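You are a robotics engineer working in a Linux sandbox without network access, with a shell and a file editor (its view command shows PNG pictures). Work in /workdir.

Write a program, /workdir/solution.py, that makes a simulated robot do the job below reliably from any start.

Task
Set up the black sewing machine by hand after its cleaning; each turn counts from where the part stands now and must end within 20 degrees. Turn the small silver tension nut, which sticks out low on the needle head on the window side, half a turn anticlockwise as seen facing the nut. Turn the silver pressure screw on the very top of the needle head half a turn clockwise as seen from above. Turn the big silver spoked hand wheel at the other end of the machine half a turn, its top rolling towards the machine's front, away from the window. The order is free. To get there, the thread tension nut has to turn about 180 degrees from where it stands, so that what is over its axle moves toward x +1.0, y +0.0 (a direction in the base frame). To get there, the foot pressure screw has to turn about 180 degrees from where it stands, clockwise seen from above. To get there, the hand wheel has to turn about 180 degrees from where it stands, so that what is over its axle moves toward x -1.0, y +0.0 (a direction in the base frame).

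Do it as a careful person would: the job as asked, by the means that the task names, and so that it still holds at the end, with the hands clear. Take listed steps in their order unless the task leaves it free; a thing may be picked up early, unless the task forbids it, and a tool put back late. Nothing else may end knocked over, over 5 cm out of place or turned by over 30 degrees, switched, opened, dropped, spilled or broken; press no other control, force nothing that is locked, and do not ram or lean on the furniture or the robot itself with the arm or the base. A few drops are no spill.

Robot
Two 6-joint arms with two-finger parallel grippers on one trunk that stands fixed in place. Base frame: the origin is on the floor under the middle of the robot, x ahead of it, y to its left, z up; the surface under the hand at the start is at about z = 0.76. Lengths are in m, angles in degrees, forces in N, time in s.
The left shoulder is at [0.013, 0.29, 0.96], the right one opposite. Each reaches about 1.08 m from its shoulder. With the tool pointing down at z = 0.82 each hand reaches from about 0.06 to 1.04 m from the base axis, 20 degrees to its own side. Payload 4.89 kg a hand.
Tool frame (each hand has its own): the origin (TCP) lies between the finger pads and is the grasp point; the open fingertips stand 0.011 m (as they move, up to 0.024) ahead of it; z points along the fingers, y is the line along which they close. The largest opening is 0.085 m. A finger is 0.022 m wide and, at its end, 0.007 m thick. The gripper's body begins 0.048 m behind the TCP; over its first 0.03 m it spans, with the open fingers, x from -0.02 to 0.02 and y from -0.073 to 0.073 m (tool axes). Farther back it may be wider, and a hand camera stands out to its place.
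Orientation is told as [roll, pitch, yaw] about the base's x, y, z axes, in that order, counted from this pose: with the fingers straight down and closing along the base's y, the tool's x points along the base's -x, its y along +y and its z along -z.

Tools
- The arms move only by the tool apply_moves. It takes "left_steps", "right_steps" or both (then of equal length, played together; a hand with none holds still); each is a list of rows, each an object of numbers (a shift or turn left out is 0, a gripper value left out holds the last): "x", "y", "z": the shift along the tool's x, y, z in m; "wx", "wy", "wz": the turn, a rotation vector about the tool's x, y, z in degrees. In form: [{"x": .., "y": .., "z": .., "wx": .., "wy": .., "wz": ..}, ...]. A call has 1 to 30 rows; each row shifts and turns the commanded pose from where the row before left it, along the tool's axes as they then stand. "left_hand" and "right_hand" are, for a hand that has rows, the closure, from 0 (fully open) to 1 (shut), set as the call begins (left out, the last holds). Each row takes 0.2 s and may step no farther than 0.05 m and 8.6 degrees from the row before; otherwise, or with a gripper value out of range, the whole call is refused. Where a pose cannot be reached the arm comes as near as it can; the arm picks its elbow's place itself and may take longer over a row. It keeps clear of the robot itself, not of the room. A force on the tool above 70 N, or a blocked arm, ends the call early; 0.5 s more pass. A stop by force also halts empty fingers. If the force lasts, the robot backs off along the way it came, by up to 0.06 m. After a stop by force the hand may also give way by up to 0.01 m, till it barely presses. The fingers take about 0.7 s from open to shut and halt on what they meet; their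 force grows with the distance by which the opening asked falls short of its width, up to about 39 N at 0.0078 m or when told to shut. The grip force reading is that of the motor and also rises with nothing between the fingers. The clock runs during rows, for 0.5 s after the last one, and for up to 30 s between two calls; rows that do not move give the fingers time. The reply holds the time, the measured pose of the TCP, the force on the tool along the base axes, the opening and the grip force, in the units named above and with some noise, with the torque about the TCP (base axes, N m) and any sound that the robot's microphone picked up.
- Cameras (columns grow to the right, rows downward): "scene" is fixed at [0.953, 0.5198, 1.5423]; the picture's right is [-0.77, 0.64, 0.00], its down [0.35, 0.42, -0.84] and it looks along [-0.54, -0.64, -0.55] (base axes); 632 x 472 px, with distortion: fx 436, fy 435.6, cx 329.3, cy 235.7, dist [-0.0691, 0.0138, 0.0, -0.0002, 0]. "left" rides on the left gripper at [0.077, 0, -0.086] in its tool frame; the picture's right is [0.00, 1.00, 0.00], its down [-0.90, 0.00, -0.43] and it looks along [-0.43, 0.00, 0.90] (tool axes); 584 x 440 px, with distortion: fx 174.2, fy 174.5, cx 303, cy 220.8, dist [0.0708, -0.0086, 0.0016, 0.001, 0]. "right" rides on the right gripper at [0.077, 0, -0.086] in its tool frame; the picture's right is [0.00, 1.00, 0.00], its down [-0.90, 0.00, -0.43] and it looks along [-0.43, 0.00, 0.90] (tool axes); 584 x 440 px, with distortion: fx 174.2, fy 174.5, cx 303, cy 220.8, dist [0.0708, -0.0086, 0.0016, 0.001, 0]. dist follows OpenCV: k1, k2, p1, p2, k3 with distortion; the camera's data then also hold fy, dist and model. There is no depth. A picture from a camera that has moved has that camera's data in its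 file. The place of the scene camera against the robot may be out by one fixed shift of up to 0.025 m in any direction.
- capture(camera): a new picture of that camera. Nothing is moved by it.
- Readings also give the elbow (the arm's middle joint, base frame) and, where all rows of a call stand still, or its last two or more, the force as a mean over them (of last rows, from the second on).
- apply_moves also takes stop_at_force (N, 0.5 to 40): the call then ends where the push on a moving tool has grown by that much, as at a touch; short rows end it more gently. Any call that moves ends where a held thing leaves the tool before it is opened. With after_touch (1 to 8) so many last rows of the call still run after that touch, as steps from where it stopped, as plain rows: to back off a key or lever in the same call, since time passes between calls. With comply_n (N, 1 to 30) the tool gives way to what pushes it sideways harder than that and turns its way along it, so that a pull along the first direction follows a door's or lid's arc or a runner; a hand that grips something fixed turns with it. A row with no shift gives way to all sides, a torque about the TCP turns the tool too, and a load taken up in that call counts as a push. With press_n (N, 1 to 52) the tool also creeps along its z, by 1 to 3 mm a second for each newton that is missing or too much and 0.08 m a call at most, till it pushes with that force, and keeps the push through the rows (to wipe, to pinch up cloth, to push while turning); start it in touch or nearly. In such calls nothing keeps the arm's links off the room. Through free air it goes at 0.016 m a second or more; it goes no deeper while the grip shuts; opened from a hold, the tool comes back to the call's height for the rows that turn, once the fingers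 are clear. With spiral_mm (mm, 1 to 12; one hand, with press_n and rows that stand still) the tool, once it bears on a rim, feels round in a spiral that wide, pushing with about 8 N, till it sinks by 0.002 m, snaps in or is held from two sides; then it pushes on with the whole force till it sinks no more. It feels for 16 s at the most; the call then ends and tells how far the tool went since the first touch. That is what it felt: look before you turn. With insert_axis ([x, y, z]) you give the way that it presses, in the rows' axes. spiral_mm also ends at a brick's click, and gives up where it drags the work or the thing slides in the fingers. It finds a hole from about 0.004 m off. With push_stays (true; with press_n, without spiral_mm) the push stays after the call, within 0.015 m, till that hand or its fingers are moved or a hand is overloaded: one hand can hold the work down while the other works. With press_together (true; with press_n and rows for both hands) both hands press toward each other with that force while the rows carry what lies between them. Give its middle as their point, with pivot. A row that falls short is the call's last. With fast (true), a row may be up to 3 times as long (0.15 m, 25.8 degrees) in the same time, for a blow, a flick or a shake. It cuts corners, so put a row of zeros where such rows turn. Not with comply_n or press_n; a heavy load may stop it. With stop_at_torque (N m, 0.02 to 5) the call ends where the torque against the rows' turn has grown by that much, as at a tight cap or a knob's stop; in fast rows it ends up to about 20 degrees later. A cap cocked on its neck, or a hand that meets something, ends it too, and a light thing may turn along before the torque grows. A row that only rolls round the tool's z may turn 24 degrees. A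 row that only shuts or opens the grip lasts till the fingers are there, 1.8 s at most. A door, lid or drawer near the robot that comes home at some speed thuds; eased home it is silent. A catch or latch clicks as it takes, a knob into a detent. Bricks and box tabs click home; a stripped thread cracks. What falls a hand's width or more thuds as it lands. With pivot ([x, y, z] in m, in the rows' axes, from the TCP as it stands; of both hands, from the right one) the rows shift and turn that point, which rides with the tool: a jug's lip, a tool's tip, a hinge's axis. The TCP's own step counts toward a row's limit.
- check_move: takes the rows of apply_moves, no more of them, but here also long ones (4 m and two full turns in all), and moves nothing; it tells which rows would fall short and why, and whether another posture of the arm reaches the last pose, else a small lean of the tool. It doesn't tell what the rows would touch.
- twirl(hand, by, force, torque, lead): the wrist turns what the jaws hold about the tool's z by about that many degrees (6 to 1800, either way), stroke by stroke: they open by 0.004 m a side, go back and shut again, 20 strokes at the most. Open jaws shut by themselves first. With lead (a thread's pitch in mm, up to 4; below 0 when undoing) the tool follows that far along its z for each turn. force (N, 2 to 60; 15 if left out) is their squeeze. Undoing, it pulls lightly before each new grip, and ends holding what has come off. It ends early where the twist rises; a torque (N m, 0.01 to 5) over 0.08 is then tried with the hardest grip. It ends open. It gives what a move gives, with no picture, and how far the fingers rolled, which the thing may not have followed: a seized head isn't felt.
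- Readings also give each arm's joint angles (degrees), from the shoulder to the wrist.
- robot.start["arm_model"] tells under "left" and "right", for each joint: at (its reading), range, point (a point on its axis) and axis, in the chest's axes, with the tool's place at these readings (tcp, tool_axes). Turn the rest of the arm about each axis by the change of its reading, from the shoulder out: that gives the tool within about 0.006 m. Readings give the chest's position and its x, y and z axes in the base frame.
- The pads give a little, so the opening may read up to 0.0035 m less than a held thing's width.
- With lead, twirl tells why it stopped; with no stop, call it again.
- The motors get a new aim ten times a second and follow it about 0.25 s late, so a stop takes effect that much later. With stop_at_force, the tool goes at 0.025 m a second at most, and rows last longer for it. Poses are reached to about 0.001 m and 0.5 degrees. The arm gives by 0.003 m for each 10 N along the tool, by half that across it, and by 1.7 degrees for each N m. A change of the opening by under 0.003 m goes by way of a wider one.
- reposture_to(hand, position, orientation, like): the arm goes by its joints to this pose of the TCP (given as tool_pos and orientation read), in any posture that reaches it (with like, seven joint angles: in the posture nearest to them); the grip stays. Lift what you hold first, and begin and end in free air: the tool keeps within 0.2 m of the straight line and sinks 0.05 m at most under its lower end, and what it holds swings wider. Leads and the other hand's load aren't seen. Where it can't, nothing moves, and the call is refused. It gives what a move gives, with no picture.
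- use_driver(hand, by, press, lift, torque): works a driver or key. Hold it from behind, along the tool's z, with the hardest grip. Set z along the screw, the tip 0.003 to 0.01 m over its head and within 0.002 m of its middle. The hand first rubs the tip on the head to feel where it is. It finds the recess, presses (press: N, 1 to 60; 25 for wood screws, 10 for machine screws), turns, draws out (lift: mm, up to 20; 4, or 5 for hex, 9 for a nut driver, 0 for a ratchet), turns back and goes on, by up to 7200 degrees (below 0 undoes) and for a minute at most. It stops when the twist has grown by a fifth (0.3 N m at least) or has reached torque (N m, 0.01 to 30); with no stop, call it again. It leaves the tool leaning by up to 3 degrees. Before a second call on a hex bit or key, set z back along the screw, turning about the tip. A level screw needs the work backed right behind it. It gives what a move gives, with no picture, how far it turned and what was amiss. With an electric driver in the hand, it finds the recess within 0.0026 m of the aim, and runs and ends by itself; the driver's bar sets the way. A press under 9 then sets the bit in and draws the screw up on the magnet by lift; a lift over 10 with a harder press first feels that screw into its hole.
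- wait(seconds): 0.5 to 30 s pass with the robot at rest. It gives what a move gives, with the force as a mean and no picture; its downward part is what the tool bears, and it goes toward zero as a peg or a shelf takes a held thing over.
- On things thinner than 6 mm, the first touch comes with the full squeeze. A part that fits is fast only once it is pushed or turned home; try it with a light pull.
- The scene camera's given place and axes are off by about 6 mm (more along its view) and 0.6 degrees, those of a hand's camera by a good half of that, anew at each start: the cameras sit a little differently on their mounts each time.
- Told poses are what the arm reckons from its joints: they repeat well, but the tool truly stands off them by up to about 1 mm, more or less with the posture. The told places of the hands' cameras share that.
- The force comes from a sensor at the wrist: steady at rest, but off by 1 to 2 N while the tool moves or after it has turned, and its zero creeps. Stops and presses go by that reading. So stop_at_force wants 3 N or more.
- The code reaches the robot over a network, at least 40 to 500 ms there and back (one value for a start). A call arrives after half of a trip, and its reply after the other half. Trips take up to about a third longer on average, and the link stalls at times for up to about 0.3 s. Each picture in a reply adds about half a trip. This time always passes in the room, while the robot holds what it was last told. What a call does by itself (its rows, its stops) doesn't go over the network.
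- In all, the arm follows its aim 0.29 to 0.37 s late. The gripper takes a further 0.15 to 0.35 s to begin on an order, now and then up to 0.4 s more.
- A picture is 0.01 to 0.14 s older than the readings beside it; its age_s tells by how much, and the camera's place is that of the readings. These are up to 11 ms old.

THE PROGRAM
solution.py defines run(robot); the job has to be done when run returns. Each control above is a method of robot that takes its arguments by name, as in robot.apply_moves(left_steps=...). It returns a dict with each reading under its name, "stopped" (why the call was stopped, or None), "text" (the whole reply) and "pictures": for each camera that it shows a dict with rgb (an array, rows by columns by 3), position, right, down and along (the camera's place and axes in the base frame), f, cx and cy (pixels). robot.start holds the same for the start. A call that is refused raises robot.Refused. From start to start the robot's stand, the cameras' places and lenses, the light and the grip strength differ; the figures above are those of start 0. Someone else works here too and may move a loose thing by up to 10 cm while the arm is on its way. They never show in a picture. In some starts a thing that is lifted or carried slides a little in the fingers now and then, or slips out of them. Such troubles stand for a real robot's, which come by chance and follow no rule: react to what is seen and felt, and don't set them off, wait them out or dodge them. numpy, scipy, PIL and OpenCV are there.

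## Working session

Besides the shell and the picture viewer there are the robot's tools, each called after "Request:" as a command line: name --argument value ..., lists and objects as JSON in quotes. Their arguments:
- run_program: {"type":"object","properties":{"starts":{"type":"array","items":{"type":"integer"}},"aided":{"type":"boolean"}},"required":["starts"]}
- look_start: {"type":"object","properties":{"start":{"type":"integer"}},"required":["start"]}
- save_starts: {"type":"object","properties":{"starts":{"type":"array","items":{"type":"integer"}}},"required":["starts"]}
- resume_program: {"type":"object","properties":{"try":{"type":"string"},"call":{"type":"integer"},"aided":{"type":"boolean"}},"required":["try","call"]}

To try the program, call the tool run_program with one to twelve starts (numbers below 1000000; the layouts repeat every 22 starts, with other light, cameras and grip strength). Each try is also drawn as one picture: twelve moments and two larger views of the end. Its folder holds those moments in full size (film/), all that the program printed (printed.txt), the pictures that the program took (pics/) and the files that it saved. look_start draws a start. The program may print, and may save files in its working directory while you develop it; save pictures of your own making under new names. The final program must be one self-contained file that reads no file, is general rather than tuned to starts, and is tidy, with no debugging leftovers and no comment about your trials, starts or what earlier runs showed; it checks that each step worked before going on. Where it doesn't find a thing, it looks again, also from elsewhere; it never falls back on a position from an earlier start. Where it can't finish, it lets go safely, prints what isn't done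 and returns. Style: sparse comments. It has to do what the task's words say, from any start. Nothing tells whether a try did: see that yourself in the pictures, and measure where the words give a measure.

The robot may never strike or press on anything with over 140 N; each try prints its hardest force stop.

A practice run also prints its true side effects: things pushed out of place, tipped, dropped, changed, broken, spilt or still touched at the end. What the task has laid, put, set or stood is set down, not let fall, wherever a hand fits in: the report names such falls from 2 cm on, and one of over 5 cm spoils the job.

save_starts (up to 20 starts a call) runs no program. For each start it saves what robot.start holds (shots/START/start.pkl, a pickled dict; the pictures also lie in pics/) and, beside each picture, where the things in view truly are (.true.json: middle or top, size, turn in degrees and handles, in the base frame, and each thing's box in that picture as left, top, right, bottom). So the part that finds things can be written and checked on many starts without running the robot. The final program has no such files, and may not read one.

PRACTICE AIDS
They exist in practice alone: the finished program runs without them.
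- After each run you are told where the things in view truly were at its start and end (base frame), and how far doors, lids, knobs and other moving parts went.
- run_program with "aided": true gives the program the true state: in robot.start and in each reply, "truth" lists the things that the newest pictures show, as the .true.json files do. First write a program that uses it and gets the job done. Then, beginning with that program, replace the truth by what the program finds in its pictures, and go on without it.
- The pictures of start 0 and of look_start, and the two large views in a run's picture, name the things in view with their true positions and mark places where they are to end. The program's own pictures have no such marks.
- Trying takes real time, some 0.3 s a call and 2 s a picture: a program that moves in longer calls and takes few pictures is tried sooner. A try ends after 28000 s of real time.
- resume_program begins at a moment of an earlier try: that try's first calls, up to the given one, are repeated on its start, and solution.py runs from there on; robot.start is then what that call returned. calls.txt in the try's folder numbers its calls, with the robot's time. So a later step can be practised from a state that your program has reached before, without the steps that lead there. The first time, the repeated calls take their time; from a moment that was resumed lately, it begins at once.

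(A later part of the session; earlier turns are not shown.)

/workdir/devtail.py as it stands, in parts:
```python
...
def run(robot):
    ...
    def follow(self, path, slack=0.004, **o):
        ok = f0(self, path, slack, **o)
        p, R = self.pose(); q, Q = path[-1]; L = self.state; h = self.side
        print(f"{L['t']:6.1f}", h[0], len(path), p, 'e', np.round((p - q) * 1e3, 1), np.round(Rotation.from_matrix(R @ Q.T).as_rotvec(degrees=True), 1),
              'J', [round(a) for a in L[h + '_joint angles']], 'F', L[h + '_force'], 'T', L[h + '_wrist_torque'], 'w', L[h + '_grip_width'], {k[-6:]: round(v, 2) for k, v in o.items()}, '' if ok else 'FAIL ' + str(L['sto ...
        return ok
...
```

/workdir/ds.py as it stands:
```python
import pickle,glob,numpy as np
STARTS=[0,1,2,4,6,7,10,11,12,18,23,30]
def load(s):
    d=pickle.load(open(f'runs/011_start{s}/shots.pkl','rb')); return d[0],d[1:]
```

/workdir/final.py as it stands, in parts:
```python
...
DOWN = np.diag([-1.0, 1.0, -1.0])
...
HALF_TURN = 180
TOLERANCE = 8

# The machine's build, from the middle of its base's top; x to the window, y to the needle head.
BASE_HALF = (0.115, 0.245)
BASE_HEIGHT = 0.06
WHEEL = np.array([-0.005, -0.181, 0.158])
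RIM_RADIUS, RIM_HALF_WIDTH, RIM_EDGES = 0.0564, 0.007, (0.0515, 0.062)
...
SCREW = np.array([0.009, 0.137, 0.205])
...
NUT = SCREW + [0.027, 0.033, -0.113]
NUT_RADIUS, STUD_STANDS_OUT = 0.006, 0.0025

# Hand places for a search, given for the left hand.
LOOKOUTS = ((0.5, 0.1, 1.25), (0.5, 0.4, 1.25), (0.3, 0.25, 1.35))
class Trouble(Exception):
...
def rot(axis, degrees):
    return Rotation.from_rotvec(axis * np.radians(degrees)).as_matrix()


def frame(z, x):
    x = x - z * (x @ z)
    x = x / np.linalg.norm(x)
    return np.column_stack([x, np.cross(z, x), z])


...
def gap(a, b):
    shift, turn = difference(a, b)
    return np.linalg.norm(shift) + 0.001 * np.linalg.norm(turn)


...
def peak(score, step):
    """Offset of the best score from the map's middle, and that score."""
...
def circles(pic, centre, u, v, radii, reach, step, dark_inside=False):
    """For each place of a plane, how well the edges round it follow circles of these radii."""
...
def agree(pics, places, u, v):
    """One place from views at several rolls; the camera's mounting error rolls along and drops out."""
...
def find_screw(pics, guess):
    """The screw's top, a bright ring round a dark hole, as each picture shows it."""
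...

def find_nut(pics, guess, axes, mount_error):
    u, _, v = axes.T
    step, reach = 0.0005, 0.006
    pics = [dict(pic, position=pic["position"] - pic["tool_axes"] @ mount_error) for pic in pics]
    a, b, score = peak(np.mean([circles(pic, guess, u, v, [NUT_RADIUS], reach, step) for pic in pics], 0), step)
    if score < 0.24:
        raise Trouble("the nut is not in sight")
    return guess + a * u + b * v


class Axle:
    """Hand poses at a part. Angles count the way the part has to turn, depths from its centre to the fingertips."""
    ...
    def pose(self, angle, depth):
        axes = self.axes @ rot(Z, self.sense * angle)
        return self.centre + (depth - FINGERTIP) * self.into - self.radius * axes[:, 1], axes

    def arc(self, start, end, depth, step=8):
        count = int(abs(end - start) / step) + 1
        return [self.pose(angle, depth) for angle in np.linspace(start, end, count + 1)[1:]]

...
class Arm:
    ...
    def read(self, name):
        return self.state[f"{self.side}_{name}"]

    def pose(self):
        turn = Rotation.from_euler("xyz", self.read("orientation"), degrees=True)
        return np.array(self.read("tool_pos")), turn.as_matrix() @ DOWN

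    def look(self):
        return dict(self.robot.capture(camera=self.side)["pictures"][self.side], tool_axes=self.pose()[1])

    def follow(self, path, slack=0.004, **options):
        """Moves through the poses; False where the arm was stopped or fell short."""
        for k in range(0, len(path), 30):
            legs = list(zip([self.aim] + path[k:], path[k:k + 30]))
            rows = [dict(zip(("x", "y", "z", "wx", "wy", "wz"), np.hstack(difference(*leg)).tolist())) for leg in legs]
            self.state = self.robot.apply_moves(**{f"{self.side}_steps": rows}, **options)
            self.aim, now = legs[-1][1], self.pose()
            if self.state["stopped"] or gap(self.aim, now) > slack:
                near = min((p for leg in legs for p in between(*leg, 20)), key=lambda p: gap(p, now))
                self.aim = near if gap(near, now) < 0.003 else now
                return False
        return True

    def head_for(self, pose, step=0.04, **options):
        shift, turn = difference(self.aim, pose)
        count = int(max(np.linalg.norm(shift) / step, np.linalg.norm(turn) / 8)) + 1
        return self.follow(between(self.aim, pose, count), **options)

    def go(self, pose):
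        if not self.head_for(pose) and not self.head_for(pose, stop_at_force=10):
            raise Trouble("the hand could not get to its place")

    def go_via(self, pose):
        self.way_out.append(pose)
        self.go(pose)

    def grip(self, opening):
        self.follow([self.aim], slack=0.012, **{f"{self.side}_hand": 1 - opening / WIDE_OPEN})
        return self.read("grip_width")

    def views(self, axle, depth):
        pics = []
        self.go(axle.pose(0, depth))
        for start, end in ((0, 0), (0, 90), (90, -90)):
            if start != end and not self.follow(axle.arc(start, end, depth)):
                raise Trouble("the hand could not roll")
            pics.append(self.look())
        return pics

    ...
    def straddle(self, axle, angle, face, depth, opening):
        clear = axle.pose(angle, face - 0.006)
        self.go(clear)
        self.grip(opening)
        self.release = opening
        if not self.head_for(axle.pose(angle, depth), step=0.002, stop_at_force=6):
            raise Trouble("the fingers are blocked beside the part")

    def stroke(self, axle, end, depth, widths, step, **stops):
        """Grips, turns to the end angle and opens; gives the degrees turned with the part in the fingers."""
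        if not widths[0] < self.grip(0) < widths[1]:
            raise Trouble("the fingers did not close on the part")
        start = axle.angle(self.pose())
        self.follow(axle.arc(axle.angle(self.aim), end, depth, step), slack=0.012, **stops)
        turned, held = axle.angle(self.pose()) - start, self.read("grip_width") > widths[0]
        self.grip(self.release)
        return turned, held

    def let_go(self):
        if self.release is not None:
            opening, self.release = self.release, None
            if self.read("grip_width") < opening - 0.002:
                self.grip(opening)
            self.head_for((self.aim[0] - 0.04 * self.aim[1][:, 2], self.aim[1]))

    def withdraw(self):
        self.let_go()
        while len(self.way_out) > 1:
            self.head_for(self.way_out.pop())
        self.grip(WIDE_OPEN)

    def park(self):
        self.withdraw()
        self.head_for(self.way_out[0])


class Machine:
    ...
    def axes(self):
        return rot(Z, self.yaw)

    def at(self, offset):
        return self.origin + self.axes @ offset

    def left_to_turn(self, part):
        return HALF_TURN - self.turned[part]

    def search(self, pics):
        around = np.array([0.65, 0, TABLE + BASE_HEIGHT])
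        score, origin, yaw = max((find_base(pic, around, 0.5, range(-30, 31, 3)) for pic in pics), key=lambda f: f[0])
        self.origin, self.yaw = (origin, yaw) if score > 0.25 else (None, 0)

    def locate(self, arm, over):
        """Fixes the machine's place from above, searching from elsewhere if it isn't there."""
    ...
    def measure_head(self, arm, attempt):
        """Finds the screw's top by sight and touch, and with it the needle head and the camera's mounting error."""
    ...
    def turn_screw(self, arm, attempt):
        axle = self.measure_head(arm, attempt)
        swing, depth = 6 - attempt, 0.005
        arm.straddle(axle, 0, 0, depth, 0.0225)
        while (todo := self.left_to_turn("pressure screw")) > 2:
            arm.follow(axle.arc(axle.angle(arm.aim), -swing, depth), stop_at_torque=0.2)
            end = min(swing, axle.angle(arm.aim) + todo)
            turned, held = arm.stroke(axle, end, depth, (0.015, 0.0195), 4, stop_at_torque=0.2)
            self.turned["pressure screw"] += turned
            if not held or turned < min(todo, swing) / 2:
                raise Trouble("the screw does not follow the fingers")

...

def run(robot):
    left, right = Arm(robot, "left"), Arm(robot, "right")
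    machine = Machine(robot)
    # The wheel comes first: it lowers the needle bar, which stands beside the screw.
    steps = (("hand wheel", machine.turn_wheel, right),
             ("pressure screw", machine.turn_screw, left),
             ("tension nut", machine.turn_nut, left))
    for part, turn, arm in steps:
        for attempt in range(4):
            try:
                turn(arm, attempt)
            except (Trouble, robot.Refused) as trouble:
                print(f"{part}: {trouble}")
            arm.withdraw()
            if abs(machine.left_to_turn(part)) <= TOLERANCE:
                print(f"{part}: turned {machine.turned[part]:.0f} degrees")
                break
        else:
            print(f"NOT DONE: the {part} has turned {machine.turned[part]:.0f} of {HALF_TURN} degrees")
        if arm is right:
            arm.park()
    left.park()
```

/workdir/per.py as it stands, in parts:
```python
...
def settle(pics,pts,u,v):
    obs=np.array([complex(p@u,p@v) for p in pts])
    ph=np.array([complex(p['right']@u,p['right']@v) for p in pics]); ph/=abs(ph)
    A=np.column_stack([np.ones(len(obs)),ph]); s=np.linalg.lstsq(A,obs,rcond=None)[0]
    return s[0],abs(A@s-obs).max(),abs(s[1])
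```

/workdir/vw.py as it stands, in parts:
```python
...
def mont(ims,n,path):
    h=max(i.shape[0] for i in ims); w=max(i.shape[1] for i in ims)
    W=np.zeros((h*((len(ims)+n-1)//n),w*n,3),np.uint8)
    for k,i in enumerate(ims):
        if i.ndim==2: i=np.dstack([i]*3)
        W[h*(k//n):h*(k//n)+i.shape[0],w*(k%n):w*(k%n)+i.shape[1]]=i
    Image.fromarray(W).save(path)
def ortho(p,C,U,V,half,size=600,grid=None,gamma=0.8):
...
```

```bash
cd /workdir && cat > t8.py <<'E'
from ds import *; import final as F, numpy as np, pickle, glob, re, vw
np.set_printoptions(precision=2,suppress=True,linewidth=200)
X,Y,Z=np.eye(3)
sets=[]
for s in STARTS:
    T,P=load(s)
    for p in P: p['tool_axes']=p['tool'][1]
    sets.append((f'd{s}',T['S'],P[6:9],P[13:16]))
ims=[]
for d in sorted(glob.glob('runs/01[34]_*')):
    P=pickle.load(open(d+'/shots.pkl','rb'))
    S=np.array([float(v) for v in re.findall(r'feel \[([^\]]*)\]',open(d+'/log.txt').read())[-2].split()])
    sets.append((d[5:],S,P[-6:-3],P[-3:]))
    for p in P[-3:]: ims.append(vw.ortho(p,S+F.NUT-F.SCREW,[-1,0,0],[0,0,-1],0.03,300,gamma=0.7))
vw.mont(ims,6,'/tmp/a.png')
prep=[]
for name,S,ps,pn in sets:
    pl=F.find_screw(ps,S); S=F.agree(ps,pl,X,Y)
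    me=np.mean([p['tool_axes'].T@(q-S) for p,q in zip(ps,pl)],0)
    prep.append((name,S+F.NUT-F.SCREW,[dict(p,position=p['position']-p['tool_axes']@me) for p in pn]))
pickle.dump(prep,open('/tmp/prep.pkl','wb'))
st=0.0005
for dep in (0.006,0.012,0.016,0.019,0.022):
    print(dep,[round(np.mean([F.peak(np.mean([F.circles(p,N-Y*dep,X,Z,[r],0.002,st) for p in pn],0),st)[2] for _,N,pn in prep]),2).item() for r in (0.006,0.007,0.008,0.009,0.01,0.011,0.012)])
for name,N,pn in prep[12:]:
    print(name,np.array(F.peak(np.mean([F.circles(p,N,X,Z,[0.006],0.006,st) for p in pn],0),st))*[1e3,1e3,1])
g=[]
for f in glob.glob('runs/01[34]_*/log.txt'):
    for l in open(f):
        m=re.search(r' e \[([^\]]*)\] \[([^\]]*)\].*\{\}',l)
        if m: g.append(np.linalg.norm([float(v) for v in m[1].split()])+np.linalg.norm([float(v) for v in m[2].split()]))
print(np.percentile(g,[50,90,97,99,100]),len(g))
E
python t8.py; grep -h find_base runs/01[34]*/log.txt | grep float64 | cut -c1-22 | sort | sed -n '1p;2p;$p'
```

```text
0.006 [0.2, 0.2, 0.2, 0.18, 0.16, 0.15, 0.13]
0.012 [0.12, 0.14, 0.17, 0.19, 0.22, 0.25, 0.23]
0.016 [0.15, 0.16, 0.22, 0.27, 0.29, 0.32, 0.29]
0.019 [0.16, 0.19, 0.22, 0.26, 0.29, 0.33, 0.33]
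0.022 [0.18, 0.2, 0.23, 0.25, 0.29, 0.29, 0.26]
013_start0 [0.57 1.06 0.5 ]
013_start1 [0.34 0.6  0.54]
013_start2 [-1.32  0.15  0.51]
014_start12 [0.48 0.56 0.5 ]
014_start23 [0.27 0.2  0.42]
014_start4 [1.01 1.05 0.58]
[0.96 1.52 2.07 2.37 4.  ] 297
   find_base (0.453202
   find_base (0.463654
   find_base (0.746129
```

View /tmp/a.png

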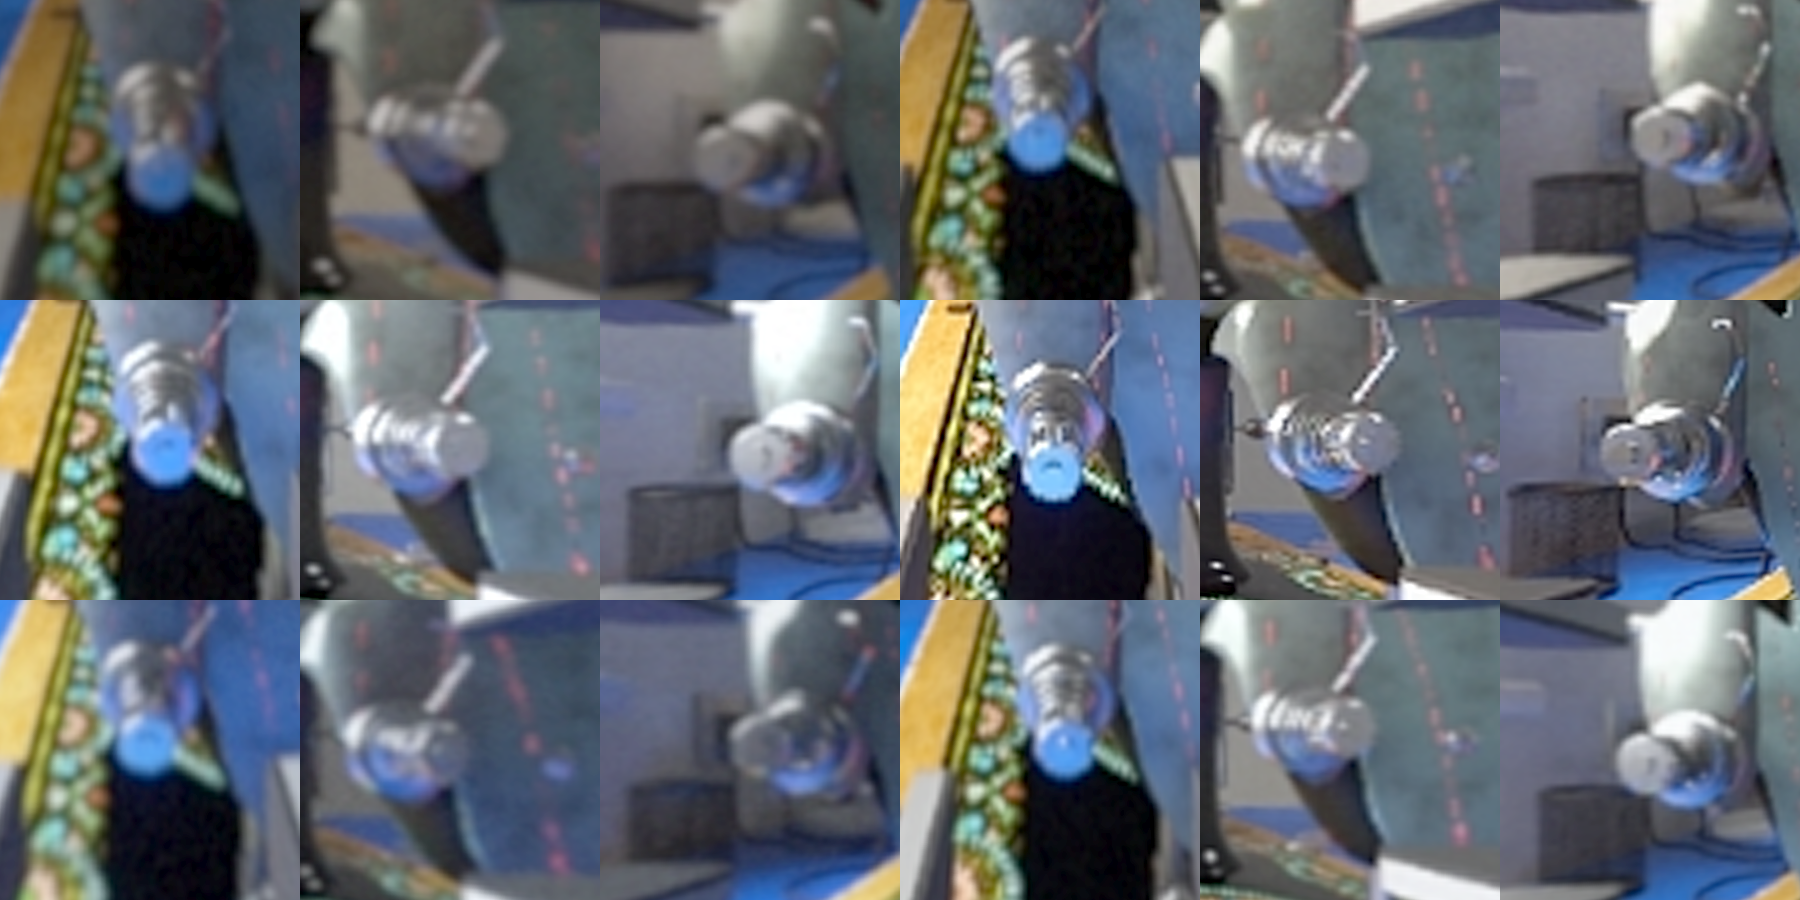

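```bash
cd /workdir && cat > t9.py <<'E'
import final as F, numpy as np, pickle
np.set_printoptions(precision=2,suppress=True,linewidth=200)
X,Y,Z=np.eye(3); st=0.0005
prep=pickle.load(open('/tmp/prep.pkl','rb'))
for w in (0,0.3,0.5):
    o=[]
    for name,N,pn in prep:
        m=np.mean([(1-w)*F.circles(p,N,X,Z,[0.006],0.015,st)+w*F.circles(p,N-Y*0.018,X,Z,[0.011],0.015,st) for p in pn],0)
        a,b,v=F.peak(m,st); j,i=np.unravel_index(m.argmax(),m.shape); m[max(j-7,0):j+8,max(i-7,0):i+8]=-1
        o.append([a*1e3,b*1e3,v,m.max()])
    o=np.array(o); print(w,o[:,:2].mean(0),o[:,:2].std(0)); print(o[:,2]); print(o[:,3])
E
python t9.py
```

```text
0 [-0.13  0.75] [0.75 0.52]
[0.49 0.46 0.53 0.48 0.47 0.38 0.42 0.4  0.48 0.45 0.43 0.3  0.5  0.54 0.51 0.5  0.42 0.58]
[0.21 0.22 0.2  0.21 0.19 0.2  0.22 0.24 0.21 0.2  0.19 0.19 0.17 0.2  0.21 0.18 0.19 0.17]
0.3 [-0.03  0.71] [0.72 0.52]
[0.4  0.42 0.43 0.45 0.42 0.39 0.4  0.37 0.42 0.44 0.42 0.3  0.41 0.46 0.42 0.43 0.38 0.49]
[0.15 0.16 0.18 0.16 0.15 0.12 0.17 0.17 0.16 0.16 0.18 0.13 0.11 0.12 0.14 0.13 0.12 0.12]
0.5 [0.   0.67] [0.76 0.55]
[0.34 0.39 0.36 0.45 0.39 0.4  0.4  0.35 0.38 0.43 0.41 0.31 0.35 0.4  0.37 0.39 0.35 0.43]
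[0.14 0.17 0.19 0.14 0.13 0.15 0.16 0.15 0.13 0.17 0.15 0.11 0.12 0.11 0.14 0.11 0.13 0.1 ]
```

```bash
cd /workdir && python - <<'E'
s=open('final.py').read()
def rep(a,b):
    global s
    assert s.count(a)==1,a
    s=s.replace(a,b)
rep("NUT_RADIUS, STUD_STANDS_OUT = 0.006, 0.0025\n","NUT_RADIUS, STUD_STANDS_OUT = 0.006, 0.0025\nDISC_RADIUS, DISC_LIES_BACK = 0.011, 0.018\n")
rep('''def find_nut(pics, guess, axes, mount_error):
    u, _, v = axes.T
    step, reach = 0.0005, 0.006
    pics = [dict(pic, position=pic["position"] - pic["tool_axes"] @ mount_error) for pic in pics]
    a, b, score = peak(np.mean([circles(pic, guess, u, v, [NUT_RADIUS], reach, step) for pic in pics], 0), step)
    if score < 0.24:
''','''def find_nut(pics, guess, axes, mount_error):
    """The middle of the nut's face, in front of the tension discs, from all pictures together."""
    u, along, v = axes.T
    step, reach = 0.0005, 0.01
    pics = [dict(pic, position=pic["position"] - pic["tool_axes"] @ mount_error) for pic in pics]
    a, b, score = peak(np.mean([0.7 * circles(pic, guess, u, v, [NUT_RADIUS], reach, step)
                                + 0.3 * circles(pic, guess - DISC_LIES_BACK * along, u, v, [DISC_RADIUS], reach, step)
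                                for pic in pics], 0), step)
    if score < 0.23:
''')
rep("def follow(self, path, slack=0.004, **options):","def follow(self, path, **options):")
rep("gap(self.aim, now) > slack:","gap(self.aim, now) > 0.012:")
rep('''    def go(self, pose):
        if not self.head_for(pose) and not self.head_for(pose, stop_at_force=10):
            raise Trouble("the hand could not get to its place")
''','''    def settle(self):
        self.follow([self.aim])
        self.aim = self.pose()

    def go(self, pose):
        for _ in range(3):
            self.head_for(pose)
            if self.state["stopped"]:
                break
            if gap(pose, self.pose()) < 0.0025:
                return
            self.settle()
        raise Trouble("the hand could not get to its place")
''')
rep("self.follow([self.aim], slack=0.012, **{","self.follow([self.aim], **{")
rep("depth, step), slack=0.012, **stops)","depth, step), **stops)")
rep('''        pics = []
        self.go(axle.pose(0, depth))
        for start, end in ((0, 0), (0, 90), (90, -90)):
            if start != end and not self.follow(axle.arc(start, end, depth)):
''','''        self.go(axle.pose(0, depth))
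        pics = [self.look()]
        for start, end in ((0, 90), (90, -90)):
            if not self.follow(axle.arc(start, end, depth)):
''')
rep('''            self.measure_head(arm, attempt)
        arm.go_via((self.at(SCREW + [0, 0, 0.08]), self.axes @ DOWN))
''','''            self.measure_head(arm, attempt)
            arm.withdraw()
''')
rep(s[s.index("def run(robot):"):],'''def set_up(machine, part, turn, arm):
    for attempt in range(4):
        try:
            turn(arm, attempt)
            arm.withdraw()
            if abs(machine.left_to_turn(part)) <= TOLERANCE:
                print(f"{part}: turned {machine.turned[part]:.0f} degrees")
                return
        except (Trouble, machine.robot.Refused) as trouble:
            print(f"{part}: {trouble}")
            arm.withdraw()
            arm.settle()
    print(f"NOT DONE: the {part}, turned about {machine.turned[part]:.0f} of {HALF_TURN} degrees")


def run(robot):
    left, right = Arm(robot, "left"), Arm(robot, "right")
    machine = Machine(robot)
    # The wheel comes first: it lowers the needle bar, which stands beside the screw.
    set_up(machine, "hand wheel", machine.turn_wheel, right)
    right.park()
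    set_up(machine, "pressure screw", machine.turn_screw, left)
    set_up(machine, "tension nut", machine.turn_nut, left)
    left.park()
''')
rep('''    def park(self):
        self.withdraw()
        self.head_for(self.way_out[0])''','''    def park(self):
        self.head_for(self.way_out[0])''')
open('final.py','w').write(s)
d=open('devtail.py').read().replace("path, slack=0.004, **o","path, **o").replace("path, slack, **o","path, **o")
open('devtail.py','w').write(d)
E
cat > faults.py <<'E'


_run2 = run
def run(robot):
    n = {'w': 0, 's': 0, 'n': 0, 'search': 0, 'nut': 0}
    s0 = Arm.stroke
    def stroke(self, axle, end, depth, widths, step, **k):
        kind = 'w' if self.side == 'right' else 's' if widths[0] > 0.014 else 'n'
        n[kind] += 1
        if kind == 'w' and n[kind] == 1: end -= 83
        if kind == 'w' and n[kind] == 2: end += 17
        if kind == 'n' and n[kind] == 1: end -= 60
        if kind == 's' and n[kind] in (4, 8, 12): widths = (0.03, 0.04)
        return s0(self, axle, end, depth, widths, step, **k)
    Arm.stroke = stroke
    q0 = Machine.search
    def search(self, pics):
        q0(self, pics); n['search'] += 1
        if n['search'] <= 3: self.origin = None
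    Machine.search = search
    G = globals(); f0 = G['find_nut']
    def fn(*a):
        n['nut'] += 1
        if n['nut'] in (1, 2): raise Trouble('injected')
        return f0(*a)
    G['find_nut'] = fn
    _run2(robot)
E
cat final.py devtail.py faults.py > solution.py; python -c "import solution"
```

```text
(no output)
```

Request:
run_program --starts '[6,7]'

```text
start 6: the program ran to its end; ended at 748 s after 396 calls; force stops 0; side effects: none; picture: runs/015_start6/film.png
truly, at the start (base frame, m): thread tension nut middle [0.691, 0.091, 0.912], turned to 0.0 degrees (shut 0.0, open 240.0); foot pressure screw middle [0.664, 0.061, 1.018], turned to 0.0 degrees (shut 0.0, open 240.0); hand wheel middle [0.65, -0.253, 0.978], turned to 0.0 degrees (shut 0.0, open 360.0); bobbin winder middle [0.632, -0.217, 1.026], slid to -0.0 (shut 0.0, open 0.006); winder spindle shaft middle [0.65, -0.23, 1.036], turned to 0.0 degrees (shut 0.0, open 360.0); red thread spool middle [0.651, -0.16, 1.033], turned -90.0 degrees; clutch knob middle [0.65, -0.268, 0.978], turned to 0.0 degrees (shut 0.0, open 70.0); stitch length lever middle [0.599, -0.171, 0.908], slid to 0.027 (shut 0.0, open 0.041); needle bar middle [0.647, 0.06, 0.955], slid to 0.0 (shut -0.001, open 0.028); sewing machine middle [0.663, -0.097, 0.913], turned to -0.0 degrees (shut 0.0, open 48.0)
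truly, at the end (base frame, m): thread tension nut middle [0.691, 0.091, 0.912], turned to 177.8 degrees (shut 0.0, open 240.0); foot pressure screw middle [0.664, 0.061, 1.018], turned to 183.9 degrees (shut 0.0, open 240.0); hand wheel middle [0.65, -0.253, 0.978], turned to 179.7 degrees (shut 0.0, open 360.0); bobbin winder middle [0.632, -0.217, 1.026], slid to -0.0 (shut 0.0, open 0.006); winder spindle shaft middle [0.65, -0.23, 1.036], turned to -0.0 degrees (shut 0.0, open 360.0); red thread spool middle [0.651, -0.16, 1.033], turned -90.0 degrees; clutch knob middle [0.65, -0.268, 0.978], turned to 0.0 degrees (shut 0.0, open 70.0); stitch length lever middle [0.599, -0.171, 0.907], slid to 0.0265 (shut 0.0, open 0.041); needle bar middle [0.647, 0.06, 0.928], slid to 0.027 (shut -0.001, open 0.028); take-up lever middle [0.673, 0.064, 0.949], slid to 0.0378 (shut -0.001, open 0.04); sewing machine middle [0.663, -0.097, 0.913], turned to -0.0 degrees (shut 0.0, open 48.0)
truly, parts that move: thread tension nut turns from 0 (shut) to 240 (open) degrees: 0 at the start, 0 to 177.8 on the way, 177.8 at the end; foot pressure screw turns from 0 (shut) to 240 (open) degrees: 0 at the start, 0 to 183.9 on the way, 183.9 at the end; hand wheel turns from 0 (shut) to 360 (open) degrees: 0 at the start, 0 to 197.2 on the way, 179.7 at the end; bobbin winder slides from 0 (shut) to 6 (open) mm: -0 at the start, -0 to -0 on the way, -0 at the end; winder spindle shaft turns from 0 (shut) to 360 (open) degrees: 0 at the start, 0 to 0 on the way, -0 at the end; clutch knob turns from 0 (shut) to 70 (open) degrees: 0 at the start, 0 to 0 on the way, 0 at the end; stitch length lever slides from 0 (shut) to 41 (open) mm: 27 at the start, 26.5 to 27 on the way, 26.5 at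 the end; needle bar slides from -1 (shut) to 28 (open) mm: 0 at the start, 0 to 27 on the way, 27 at the end
hand wheel: turned 179 degrees
pressure screw: the fingers did not close on the part
pressure screw: the fingers did not close on the part
pressure screw: the fingers did not close on the part
pressure screw: turned 180 degrees
tension nut: injected
tension nut: injected
tension nut: turned 180 degrees

start 7: the program ran to its end; ended at 658 s after 396 calls; force stops 0; side effects: none; picture: runs/015_start7/film.png
truly, at the start (base frame, m): thread tension nut middle [0.741, 0.041, 0.912], turned to 0.0 degrees (shut 0.0, open 240.0); foot pressure screw middle [0.714, 0.011, 1.018], turned to 0.0 degrees (shut 0.0, open 240.0); hand wheel middle [0.7, -0.303, 0.978], turned to 0.0 degrees (shut 0.0, open 360.0); red thread spool middle [0.701, -0.21, 1.033], turned -90.0 degrees; bobbin winder middle [0.682, -0.267, 1.026], slid to -0.0 (shut 0.0, open 0.006)
truly, at the end (base frame, m): thread tension nut middle [0.741, 0.041, 0.912], turned to 176.5 degrees (shut 0.0, open 240.0); foot pressure screw middle [0.714, 0.01, 1.018], turned to 184.3 degrees (shut 0.0, open 240.0); hand wheel middle [0.7, -0.303, 0.978], turned to 180.0 degrees (shut 0.0, open 360.0); red thread spool middle [0.701, -0.21, 1.033], turned -90.0 degrees; bobbin winder middle [0.682, -0.267, 1.026], slid to -0.0 (shut 0.0, open 0.006)
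truly, parts that move: thread tension nut turns from 0 (shut) to 240 (open) degrees: 0 at the start, 0 to 176.5 on the way, 176.5 at the end; foot pressure screw turns from 0 (shut) to 240 (open) degrees: 0 at the start, 0 to 184.3 on the way, 184.3 at the end; hand wheel turns from 0 (shut) to 360 (open) degrees: 0 at the start, -0.1 to 196.5 on the way, 180 at the end; bobbin winder slides from 0 (shut) to 6 (open) mm: -0 at the start, -0 to -0 on the way, -0 at the end; winder spindle shaft turns from 0 (shut) to 360 (open) degrees: 0 at the start, 0 to 0 on the way, -0 at the end; needle bar slides from -1 (shut) to 28 (open) mm: 0 at the start, 0 to 27 on the way, 27 at the end; stitch length lever slides from 0 (shut) to 41 (open) mm: 27 at the start, 26.5 to 27 on the way, 26.5 at the end; sewing machine turns from 0 (shut) to 48 (open) degrees: -0 at the start, -0 to -0 on the way, -0 at the end
hand wheel: turned 180 degrees
pressure screw: the fingers did not close on the part
pressure screw: the fingers did not close on the part
pressure screw: the fingers did not close on the part
pressure screw: turned 180 degrees
tension nut: injected
tension nut: injected
tension nut: turned 180 degrees
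```

```bash
cd /workdir && ls runs | tail -4; echo "unplanned stops:"; grep -h FAIL runs/015*/log.txt | grep -v "'_force': 4" | cut -c1-260; echo "base scores:"; grep -h find_base runs/015*/log.txt | grep float64 | cut -c15-20 | sort | tr '\n' ' '; echo; sed -n '/^class Axle/,$p' final.py
```

```text
014_start23
014_start4
015_start6
015_start7
unplanned stops:
base scores:
0.3973 0.3985 0.4074 0.4232 0.4272 0.4352 0.4376 0.4546 0.4587 0.4601 0.4614 0.4669 0.4691 0.4736 0.4779 0.4818 0.4920 0.5025 0.5249 0.5406 
class Axle:
    """Hand poses at a part. Angles count the way the part has to turn, depths from its centre to the fingertips."""

    def __init__(self, centre, axes, sense):
        self.centre, self.axes, self.sense = centre, axes, sense
        self.into = axes[:, 2]
        self.radius = 0

    def pose(self, angle, depth):
        axes = self.axes @ rot(Z, self.sense * angle)
        return self.centre + (depth - FINGERTIP) * self.into - self.radius * axes[:, 1], axes

    def arc(self, start, end, depth, step=8):
        count = int(abs(end - start) / step) + 1
        return [self.pose(angle, depth) for angle in np.linspace(start, end, count + 1)[1:]]

    def angle(self, pose):
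        x = self.axes.T @ pose[1][:, 0]
        return self.sense * np.degrees(np.arctan2(x[1], x[0]))

    def depth(self, pose):
        return (pose[0] - self.centre) @ self.into + FINGERTIP


class Arm:
    def __init__(self, robot, side):
        self.robot, self.side, self.state = robot, side, robot.start
        self.aim = self.pose()
        self.way_out = [self.aim]
        self.release = None

    def read(self, name):
        return self.state[f"{self.side}_{name}"]

    def pose(self):
        turn = Rotation.from_euler("xyz", self.read("orientation"), degrees=True)
        return np.array(self.read("tool_pos")), turn.as_matrix() @ DOWN

    def look(self):
        return dict(self.robot.capture(camera=self.side)["pictures"][self.side], tool_axes=self.pose()[1])

    def follow(self, path, **options):
        """Moves through the poses; False where the arm was stopped or fell short."""
        for k in range(0, len(path), 30):
            legs = list(zip([self.aim] + path[k:], path[k:k + 30]))
            rows = [dict(zip(("x", "y", "z", "wx", "wy", "wz"), np.hstack(difference(*leg)).tolist())) for leg in legs]
            self.state = self.robot.apply_moves(**{f"{self.side}_steps": rows}, **options)
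            self.aim, now = legs[-1][1], self.pose()
            if self.state["stopped"] or gap(self.aim, now) > 0.012:
                near = min((p for leg in legs for p in between(*leg, 20)), key=lambda p: gap(p, now))
                self.aim = near if gap(near, now) < 0.003 else now
                return False
        return True

    def head_for(self, pose, step=0.04, **options):
        shift, turn = difference(self.aim, pose)
        count = int(max(np.linalg.norm(shift) / step, np.linalg.norm(turn) / 8)) + 1
        return self.follow(between(self.aim, pose, count), **options)

    def settle(self):
        self.follow([self.aim])
        self.aim = self.pose()

    def go(self, pose):
        for _ in range(3):
            self.head_for(pose)
            if self.state["stopped"]:
                break
            if gap(pose, self.pose()) < 0.0025:
                return
            self.settle()
        raise Trouble("the hand could not get to its place")

    def go_via(self, pose):
        self.way_out.append(pose)
        self.go(pose)

    def grip(self, opening):
        self.follow([self.aim], **{f"{self.side}_hand": 1 - opening / WIDE_OPEN})
        return self.read("grip_width")

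    def views(self, axle, depth):
        self.go(axle.pose(0, depth))
        pics = [self.look()]
        for start, end in ((0, 90), (90, -90)):
            if not self.follow(axle.arc(start, end, depth)):
                raise Trouble("the hand could not roll")
            pics.append(self.look())
        return pics

    def feel(self, axle, angle, face, slack):
        """Touches a face expected at that depth with shut fingertips and moves the axle's centre to match."""
        start = axle.pose(angle, face - slack - 0.005)
        self.go(start)
        self.grip(0)
        self.head_for(axle.pose(angle, face + slack), step=0.002, stop_at_force=4)
        touched, error = self.state["stopped"], axle.depth(self.pose()) - face
        self.go(start)
        if not touched or abs(error) > slack:
            raise Trouble("the fingertips did not meet the part where it was seen")
        axle.centre = axle.centre + error * axle.into

    def straddle(self, axle, angle, face, depth, opening):
        clear = axle.pose(angle, face - 0.006)
        self.go(clear)
        self.grip(opening)
        self.release = opening
        if not self.head_for(axle.pose(angle, depth), step=0.002, stop_at_force=6):
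            raise Trouble("the fingers are blocked beside the part")

    def stroke(self, axle, end, depth, widths, step, **stops):
        """Grips, turns to the end angle and opens; gives the degrees turned with the part in the fingers."""
        if not widths[0] < self.grip(0) < widths[1]:
            raise Trouble("the fingers did not close on the part")
        start = axle.angle(self.pose())
        self.follow(axle.arc(axle.angle(self.aim), end, depth, step), **stops)
        turned, held = axle.angle(self.pose()) - start, self.read("grip_width") > widths[0]
        self.grip(self.release)
        return turned, held

    def let_go(self):
        if self.release is not None:
            opening, self.release = self.release, None
            if self.read("grip_width") < opening - 0.002:
                self.grip(opening)
            self.head_for((self.aim[0] - 0.04 * self.aim[1][:, 2], self.aim[1]))

    def withdraw(self):
        self.let_go()
        while len(self.way_out) > 1:
            self.head_for(self.way_out.pop())
        self.grip(WIDE_OPEN)

    def park(self):
        self.head_for(self.way_out[0])


class Machine:
    def __init__(self, robot):
        self.robot = robot
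        self.origin, self.yaw = None, 0
        self.turned = {"hand wheel": 0, "pressure screw": 0, "tension nut": 0}
        self.first_spokes = None
        self.mount_error = None
        self.search(robot.start["pictures"].values())

    @property
    def axes(self):
        return rot(Z, self.yaw)

    def at(self, offset):
        return self.origin + self.axes @ offset

    def left_to_turn(self, part):
        return HALF_TURN - self.turned[part]

    def search(self, pics):
        around = np.array([0.65, 0, TABLE + BASE_HEIGHT])
        score, origin, yaw = max((find_base(pic, around, 0.5, range(-30, 31, 3)) for pic in pics), key=lambda f: f[0])
        self.origin, self.yaw = (origin, yaw) if score > 0.25 else (None, 0)

    def locate(self, arm, over):
        """Fixes the machine's place from above, searching from elsewhere if it isn't there."""
        for lookout in (None, *LOOKOUTS):
            if lookout:
                arm.head_for((np.array(lookout) * [1, 1 if arm.side == "left" else -1, 1], DOWN))
                self.search([arm.look(), self.robot.capture(camera="scene")["pictures"]["scene"]])
            for _ in range(0 if self.origin is None else 3):
                arm.head_for((self.at(over), self.axes @ DOWN))
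                score, origin, yaw = find_base(arm.look(), self.origin, 0.13, self.yaw + np.arange(-6, 6.1, 0.5))
                if score < 0.3:
                    break
                steady = np.linalg.norm(origin - self.origin) < 0.04 and abs(yaw - self.yaw) < 5
                self.origin, self.yaw = origin, yaw
                if steady:
                    arm.way_out.append(arm.aim)
                    return
        raise Trouble("the machine is not in sight")

    def count_spokes(self, pics, places):
        spokes = find_spokes(pics, places, self.axes)
        if self.first_spokes is None:
            self.first_spokes = spokes
        self.turned["hand wheel"] += wrap(spokes - self.first_spokes - self.turned["hand wheel"], 60)
        return spokes

    def turn_wheel(self, arm, attempt):
        self.locate(arm, WHEEL + [0.05 - 0.02 * attempt, 0.03 * attempt, 0.22])
        u, along, v = self.axes.T
        arm.go_via((self.at(WHEEL + [0, -0.08, 0.16]), rot(Z, self.yaw - 90) @ DOWN))
        axle = Axle(self.at(WHEEL), frame(along, Z), -1)
        standoff = -0.043 - 0.005 * attempt
        viewpoint = axle.pose(0, standoff)
        arm.go_via(viewpoint)
        pics = arm.views(axle, standoff)
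        places = find_wheel(pics, axle.centre, self.axes)
        axle.centre = agree(pics, places, u, v)
        self.origin = axle.centre - self.axes @ WHEEL
        spokes = self.count_spokes(pics, places)
        todo = self.left_to_turn("hand wheel")
        if abs(todo) <= TOLERANCE:
            return

        # Start in the gap between two spokes that keeps the hand's camera over the axle, away from the bed.
        start = 10 - todo / 2
        start += wrap(spokes + 30 - start, 60)
        arm.go(axle.pose(start / 2, standoff))
        axle.radius = RIM_RADIUS
        arm.feel(axle, start, -RIM_HALF_WIDTH, 0.014)
        arm.straddle(axle, start, -RIM_HALF_WIDTH, 0.006, 0.025)
        turned, _ = arm.stroke(axle, start + todo, 0.006, (0.012, 0.02), 6.1, stop_at_force=35)
        self.turned["hand wheel"] += turned
        arm.let_go()
        arm.go(viewpoint)
        arm.grip(WIDE_OPEN)
        pics = [arm.look()]
        self.count_spokes(pics, find_wheel(pics, axle.centre, self.axes))

    def measure_head(self, arm, attempt):
        """Finds the screw's top by sight and touch, and with it the needle head and the camera's mounting error."""
        self.locate(arm, SCREW + [-0.02 * attempt, -0.03 * attempt, 0.13])
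        # Only near this roll do the fingers fit between the needle bar and the face plate.
        axle = Axle(self.at(SCREW), rot(Z, self.yaw + 25) @ DOWN, 1)
        pics = arm.views(axle, -0.026 - 0.008 * attempt)
        axle.centre = agree(pics, find_screw(pics, axle.centre), X, Y)
        arm.feel(axle, 0, 0, 0.008)
        places = find_screw(pics, axle.centre)
        axle.centre = agree(pics, places, X, Y)
        self.origin = axle.centre - self.axes @ SCREW
        self.mount_error = np.mean([pic["tool_axes"].T @ (p - axle.centre) for pic, p in zip(pics, places)], 0)
        return axle

    def turn_screw(self, arm, attempt):
        axle = self.measure_head(arm, attempt)
        swing, depth = 6 - attempt, 0.005
        arm.straddle(axle, 0, 0, depth, 0.0225)
        while (todo := self.left_to_turn("pressure screw")) > 2:
            arm.follow(axle.arc(axle.angle(arm.aim), -swing, depth), stop_at_torque=0.2)
            end = min(swing, axle.angle(arm.aim) + todo)
            turned, held = arm.stroke(axle, end, depth, (0.015, 0.0195), 4, stop_at_torque=0.2)
            self.turned["pressure screw"] += turned
            if not held or turned < min(todo, swing) / 2:
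                raise Trouble("the screw does not follow the fingers")

    def turn_nut(self, arm, attempt):
        if attempt or self.mount_error is None:
            self.measure_head(arm, attempt)
            arm.withdraw()
        arm.go_via((self.at(NUT + [0, 0.12, 0.17]), rot(Z, self.yaw + 90) @ DOWN))
        # A slight downward lean keeps the wrist out of its stretched, singular posture.
        axle = Axle(self.at(NUT), self.axes @ rot(X, 3) @ frame(-Y, Z), -1)
        arm.grip(0.04)
        arm.go_via(axle.pose(0, -0.07))
        pics = arm.views(axle, -0.02 - 0.005 * attempt)
        axle.centre = find_nut(pics, axle.centre, self.axes, self.mount_error)
        todo = self.left_to_turn("tension nut")
        arm.feel(axle, -todo / 2, -STUD_STANDS_OUT, 0.007)
        arm.straddle(axle, -todo / 2, -STUD_STANDS_OUT, 0.005, 0.02)
        turned, held = arm.stroke(axle, todo / 2, 0.005, (0.009, 0.0135), 6.1, stop_at_torque=0.4)
        self.turned["tension nut"] += turned
        if not held:
            raise Trouble("the nut left the fingers")


def set_up(machine, part, turn, arm):
    for attempt in range(4):
        try:
            turn(arm, attempt)
            arm.withdraw()
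            if abs(machine.left_to_turn(part)) <= TOLERANCE:
                print(f"{part}: turned {machine.turned[part]:.0f} degrees")
                return
        except (Trouble, machine.robot.Refused) as trouble:
            print(f"{part}: {trouble}")
            arm.withdraw()
            arm.settle()
    print(f"NOT DONE: the {part}, turned about {machine.turned[part]:.0f} of {HALF_TURN} degrees")


def run(robot):
    left, right = Arm(robot, "left"), Arm(robot, "right")
    machine = Machine(robot)
    # The wheel comes first: it lowers the needle bar, which stands beside the screw.
    set_up(machine, "hand wheel", machine.turn_wheel, right)
    right.park()
    set_up(machine, "pressure screw", machine.turn_screw, left)
    set_up(machine, "tension nut", machine.turn_nut, left)
    left.park()
```

View /workdir/runs/015_start7/film.png

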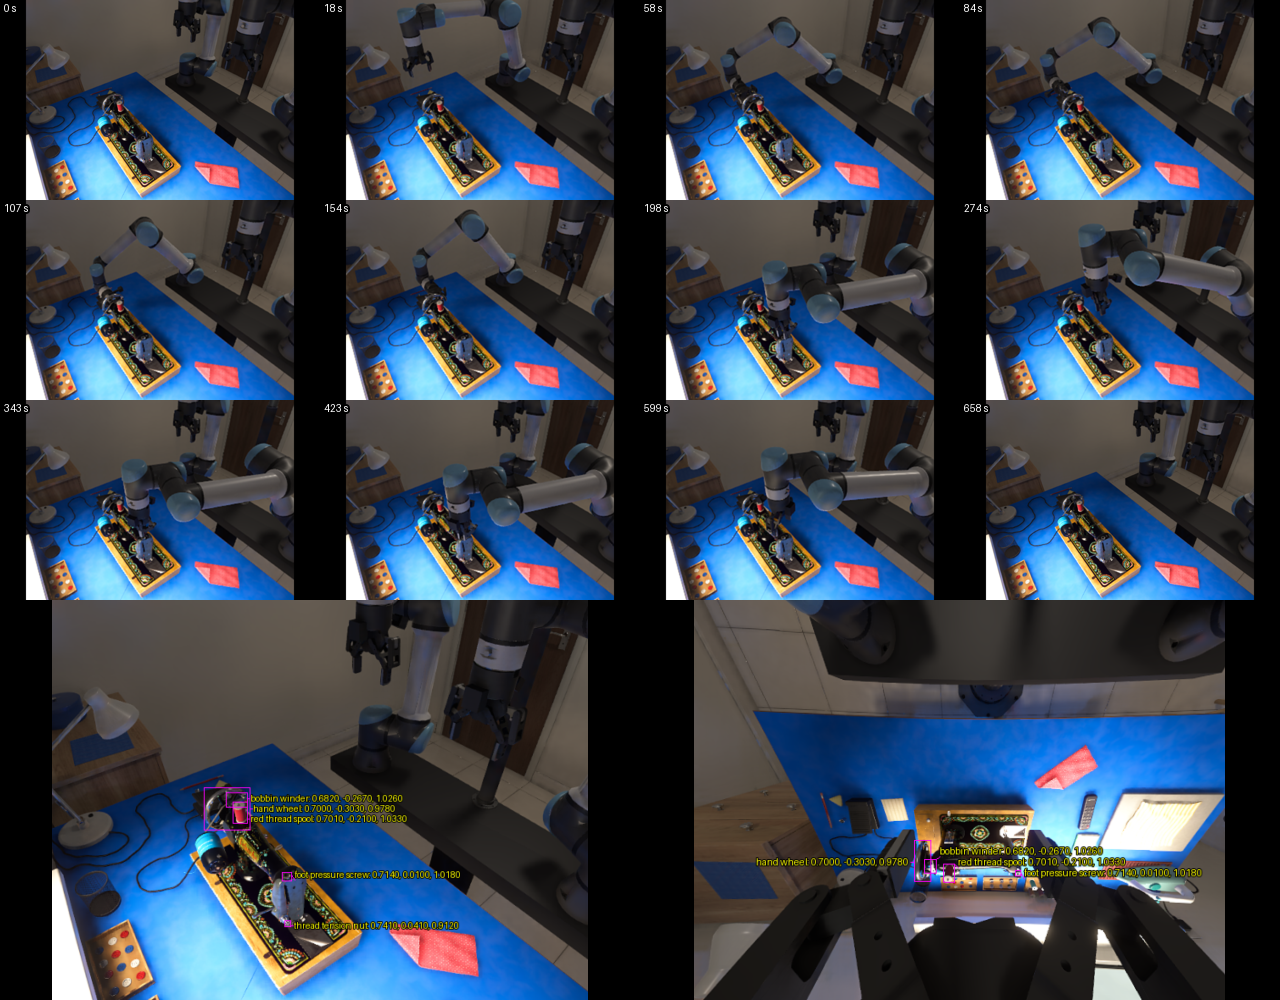

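```bash
cd /workdir && python - <<'E'
s=open('final.py').read()
def rep(a,b):
    global s
    assert s.count(a)==1,a
    s=s.replace(a,b)
rep('''        self.locate(arm, SCREW + [''','''        self.mount_error = None
        self.locate(arm, SCREW + [''')
rep("if score > 0.25 else (None, 0)","if score > BASE_SCORE else (None, 0)")
rep("                if score < 0.3:\n","                if score < BASE_SCORE:\n")
rep("BASE_HEIGHT = 0.06\n","BASE_HEIGHT = 0.06\n")
rep("TOLERANCE = 8\n","TOLERANCE = 8\nBASE_SCORE = 0.25\n")
open('final.py','w').write(s)
E
cat > air.py <<'E'


def run(robot):
    arm = Arm(robot, 'left')
    for ny in (0.016, -0.002, -0.035):
        N = np.array([0.47, ny, 0.912]); out = []
        def note(t): out.append(f"{t} {gap(arm.aim, arm.pose())*1e3:.1f} {[round(a) for a in arm.read('joint angles')]}")
        try:
            arm.go_via((N + [0, 0.12, 0.17], rot(Z, 90) @ DOWN))
            axle = Axle(N, rot(X, 3) @ frame(-Y, Z), -1)
            arm.grip(0.04); arm.go_via(axle.pose(0, -0.07)); note('via')
            arm.go(axle.pose(0, -0.02)); note('view')
            arm.go(axle.pose(-90, -0.0145))
            arm.straddle(axle, -90, -0.0025, 0.005, 0.02); note('in')
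            print(arm.follow(axle.arc(-90, 90, 0.005, 6.1), stop_at_torque=0.4)); note('end')
            arm.let_go(); note('out')
        except Trouble as e:
            note('TROUBLE ' + str(e) + str(arm.state['stopped']))
        arm.withdraw(); note('back'); print(ny, ' | '.join(out))
    arm.park()
E
cat final.py air.py > solution.py
```

```text
(no output)
```

Request:
run_program --starts '[2]' --aided true

```text
start 2: the program ran to its end; ended at 97 s after 42 calls; force stops 0; side effects: none; picture: runs/016_start2/film.png
truly, at the start (base frame, m): foot pressure screw middle [0.714, 0.061, 1.018], turned to 0.0 degrees (shut 0.0, open 240.0); hand wheel middle [0.7, -0.253, 0.978], turned to 0.0 degrees (shut 0.0, open 360.0); bobbin winder middle [0.682, -0.217, 1.026], slid to -0.0 (shut 0.0, open 0.006); red thread spool middle [0.701, -0.16, 1.033], turned -90.0 degrees; winder spindle shaft middle [0.7, -0.23, 1.036], turned to 0.0 degrees (shut 0.0, open 360.0)
truly, at the end (base frame, m): foot pressure screw middle [0.714, 0.061, 1.018], turned to 0.0 degrees (shut 0.0, open 240.0); hand wheel middle [0.7, -0.253, 0.978], turned to 0.0 degrees (shut 0.0, open 360.0); bobbin winder middle [0.682, -0.217, 1.026], slid to -0.0 (shut 0.0, open 0.006); red thread spool middle [0.701, -0.16, 1.033], turned -90.0 degrees; winder spindle shaft middle [0.7, -0.23, 1.036], turned to 0.0 degrees (shut 0.0, open 360.0)
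truly, parts that move: foot pressure screw turns from 0 (shut) to 240 (open) degrees: 0 at the start, 0 to 0 on the way, 0 at the end; hand wheel turns from 0 (shut) to 360 (open) degrees: 0 at the start, 0 to 0 on the way, 0 at the end; bobbin winder slides from 0 (shut) to 6 (open) mm: -0 at the start, -0 to -0 on the way, -0 at the end; winder spindle shaft turns from 0 (shut) to 360 (open) degrees: 0 at the start, 0 to 0 on the way, 0 at the end; needle bar slides from -1 (shut) to 28 (open) mm: 0 at the start, 0 to 0 on the way, 0 at the end; presser foot slides from 0 (shut) to 11 (open) mm: 8.5 at the start, 8.5 to 8.5 on the way, 8.5 at the end; presser foot lever turns from 0 (shut) to 70 (open) degrees: 68 at the start, 68 to 68 on the way, 68 at the end; slide plate slides from 0 (shut) to 58 (open) mm: 0 at the start, 0 to 0 on the way, 0 at the end
True
0.016 via 0.5 [-9, 21, 0, 127, 76, 10, 18] | view 1.4 [-2, 24, 0, 133, 119, 4, 52] | in 1.7 [1, 38, 0, 134, 185, 3, 13] | end 5.8 [1, 34, 0, 134, 165, 3, 174] | out 5.4 [-5, 22, 0, 128, 90, 7, 118] | back 9.1 [20, -3, 0, 102, 102, 91, 108]
False
-0.002 via 1.6 [-7, 21, 0, 128, 82, 7, 23] | view 1.0 [0, 36, 0, 135, 176, 3, 95] | in 1.6 [4, 50, 0, 125, 229, 5, 54] | end 1.7 [4, 48, 0, 127, 219, 4, 176] | out 1.4 [-2, 24, 0, 133, 120, 4, 95] | back 0.8 [21, 0, 0, 99, 99, 90, 111]
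False
-0.035 via 1.6 [-2, 24, 0, 133, 120, 4, 53] | view 1.2 [5, 49, 0, 125, 226, 6, 142] | in 1.3 [8, 52, 0, 119, 239, 8, 68] | end 0.0 [8, 50, 0, 121, 229, 8, 175] | out 1.2 [2, 40, 0, 132, 190, 4, 135] | back 2.4 [25, 4, 0, 95, 98, 91, 116]
```

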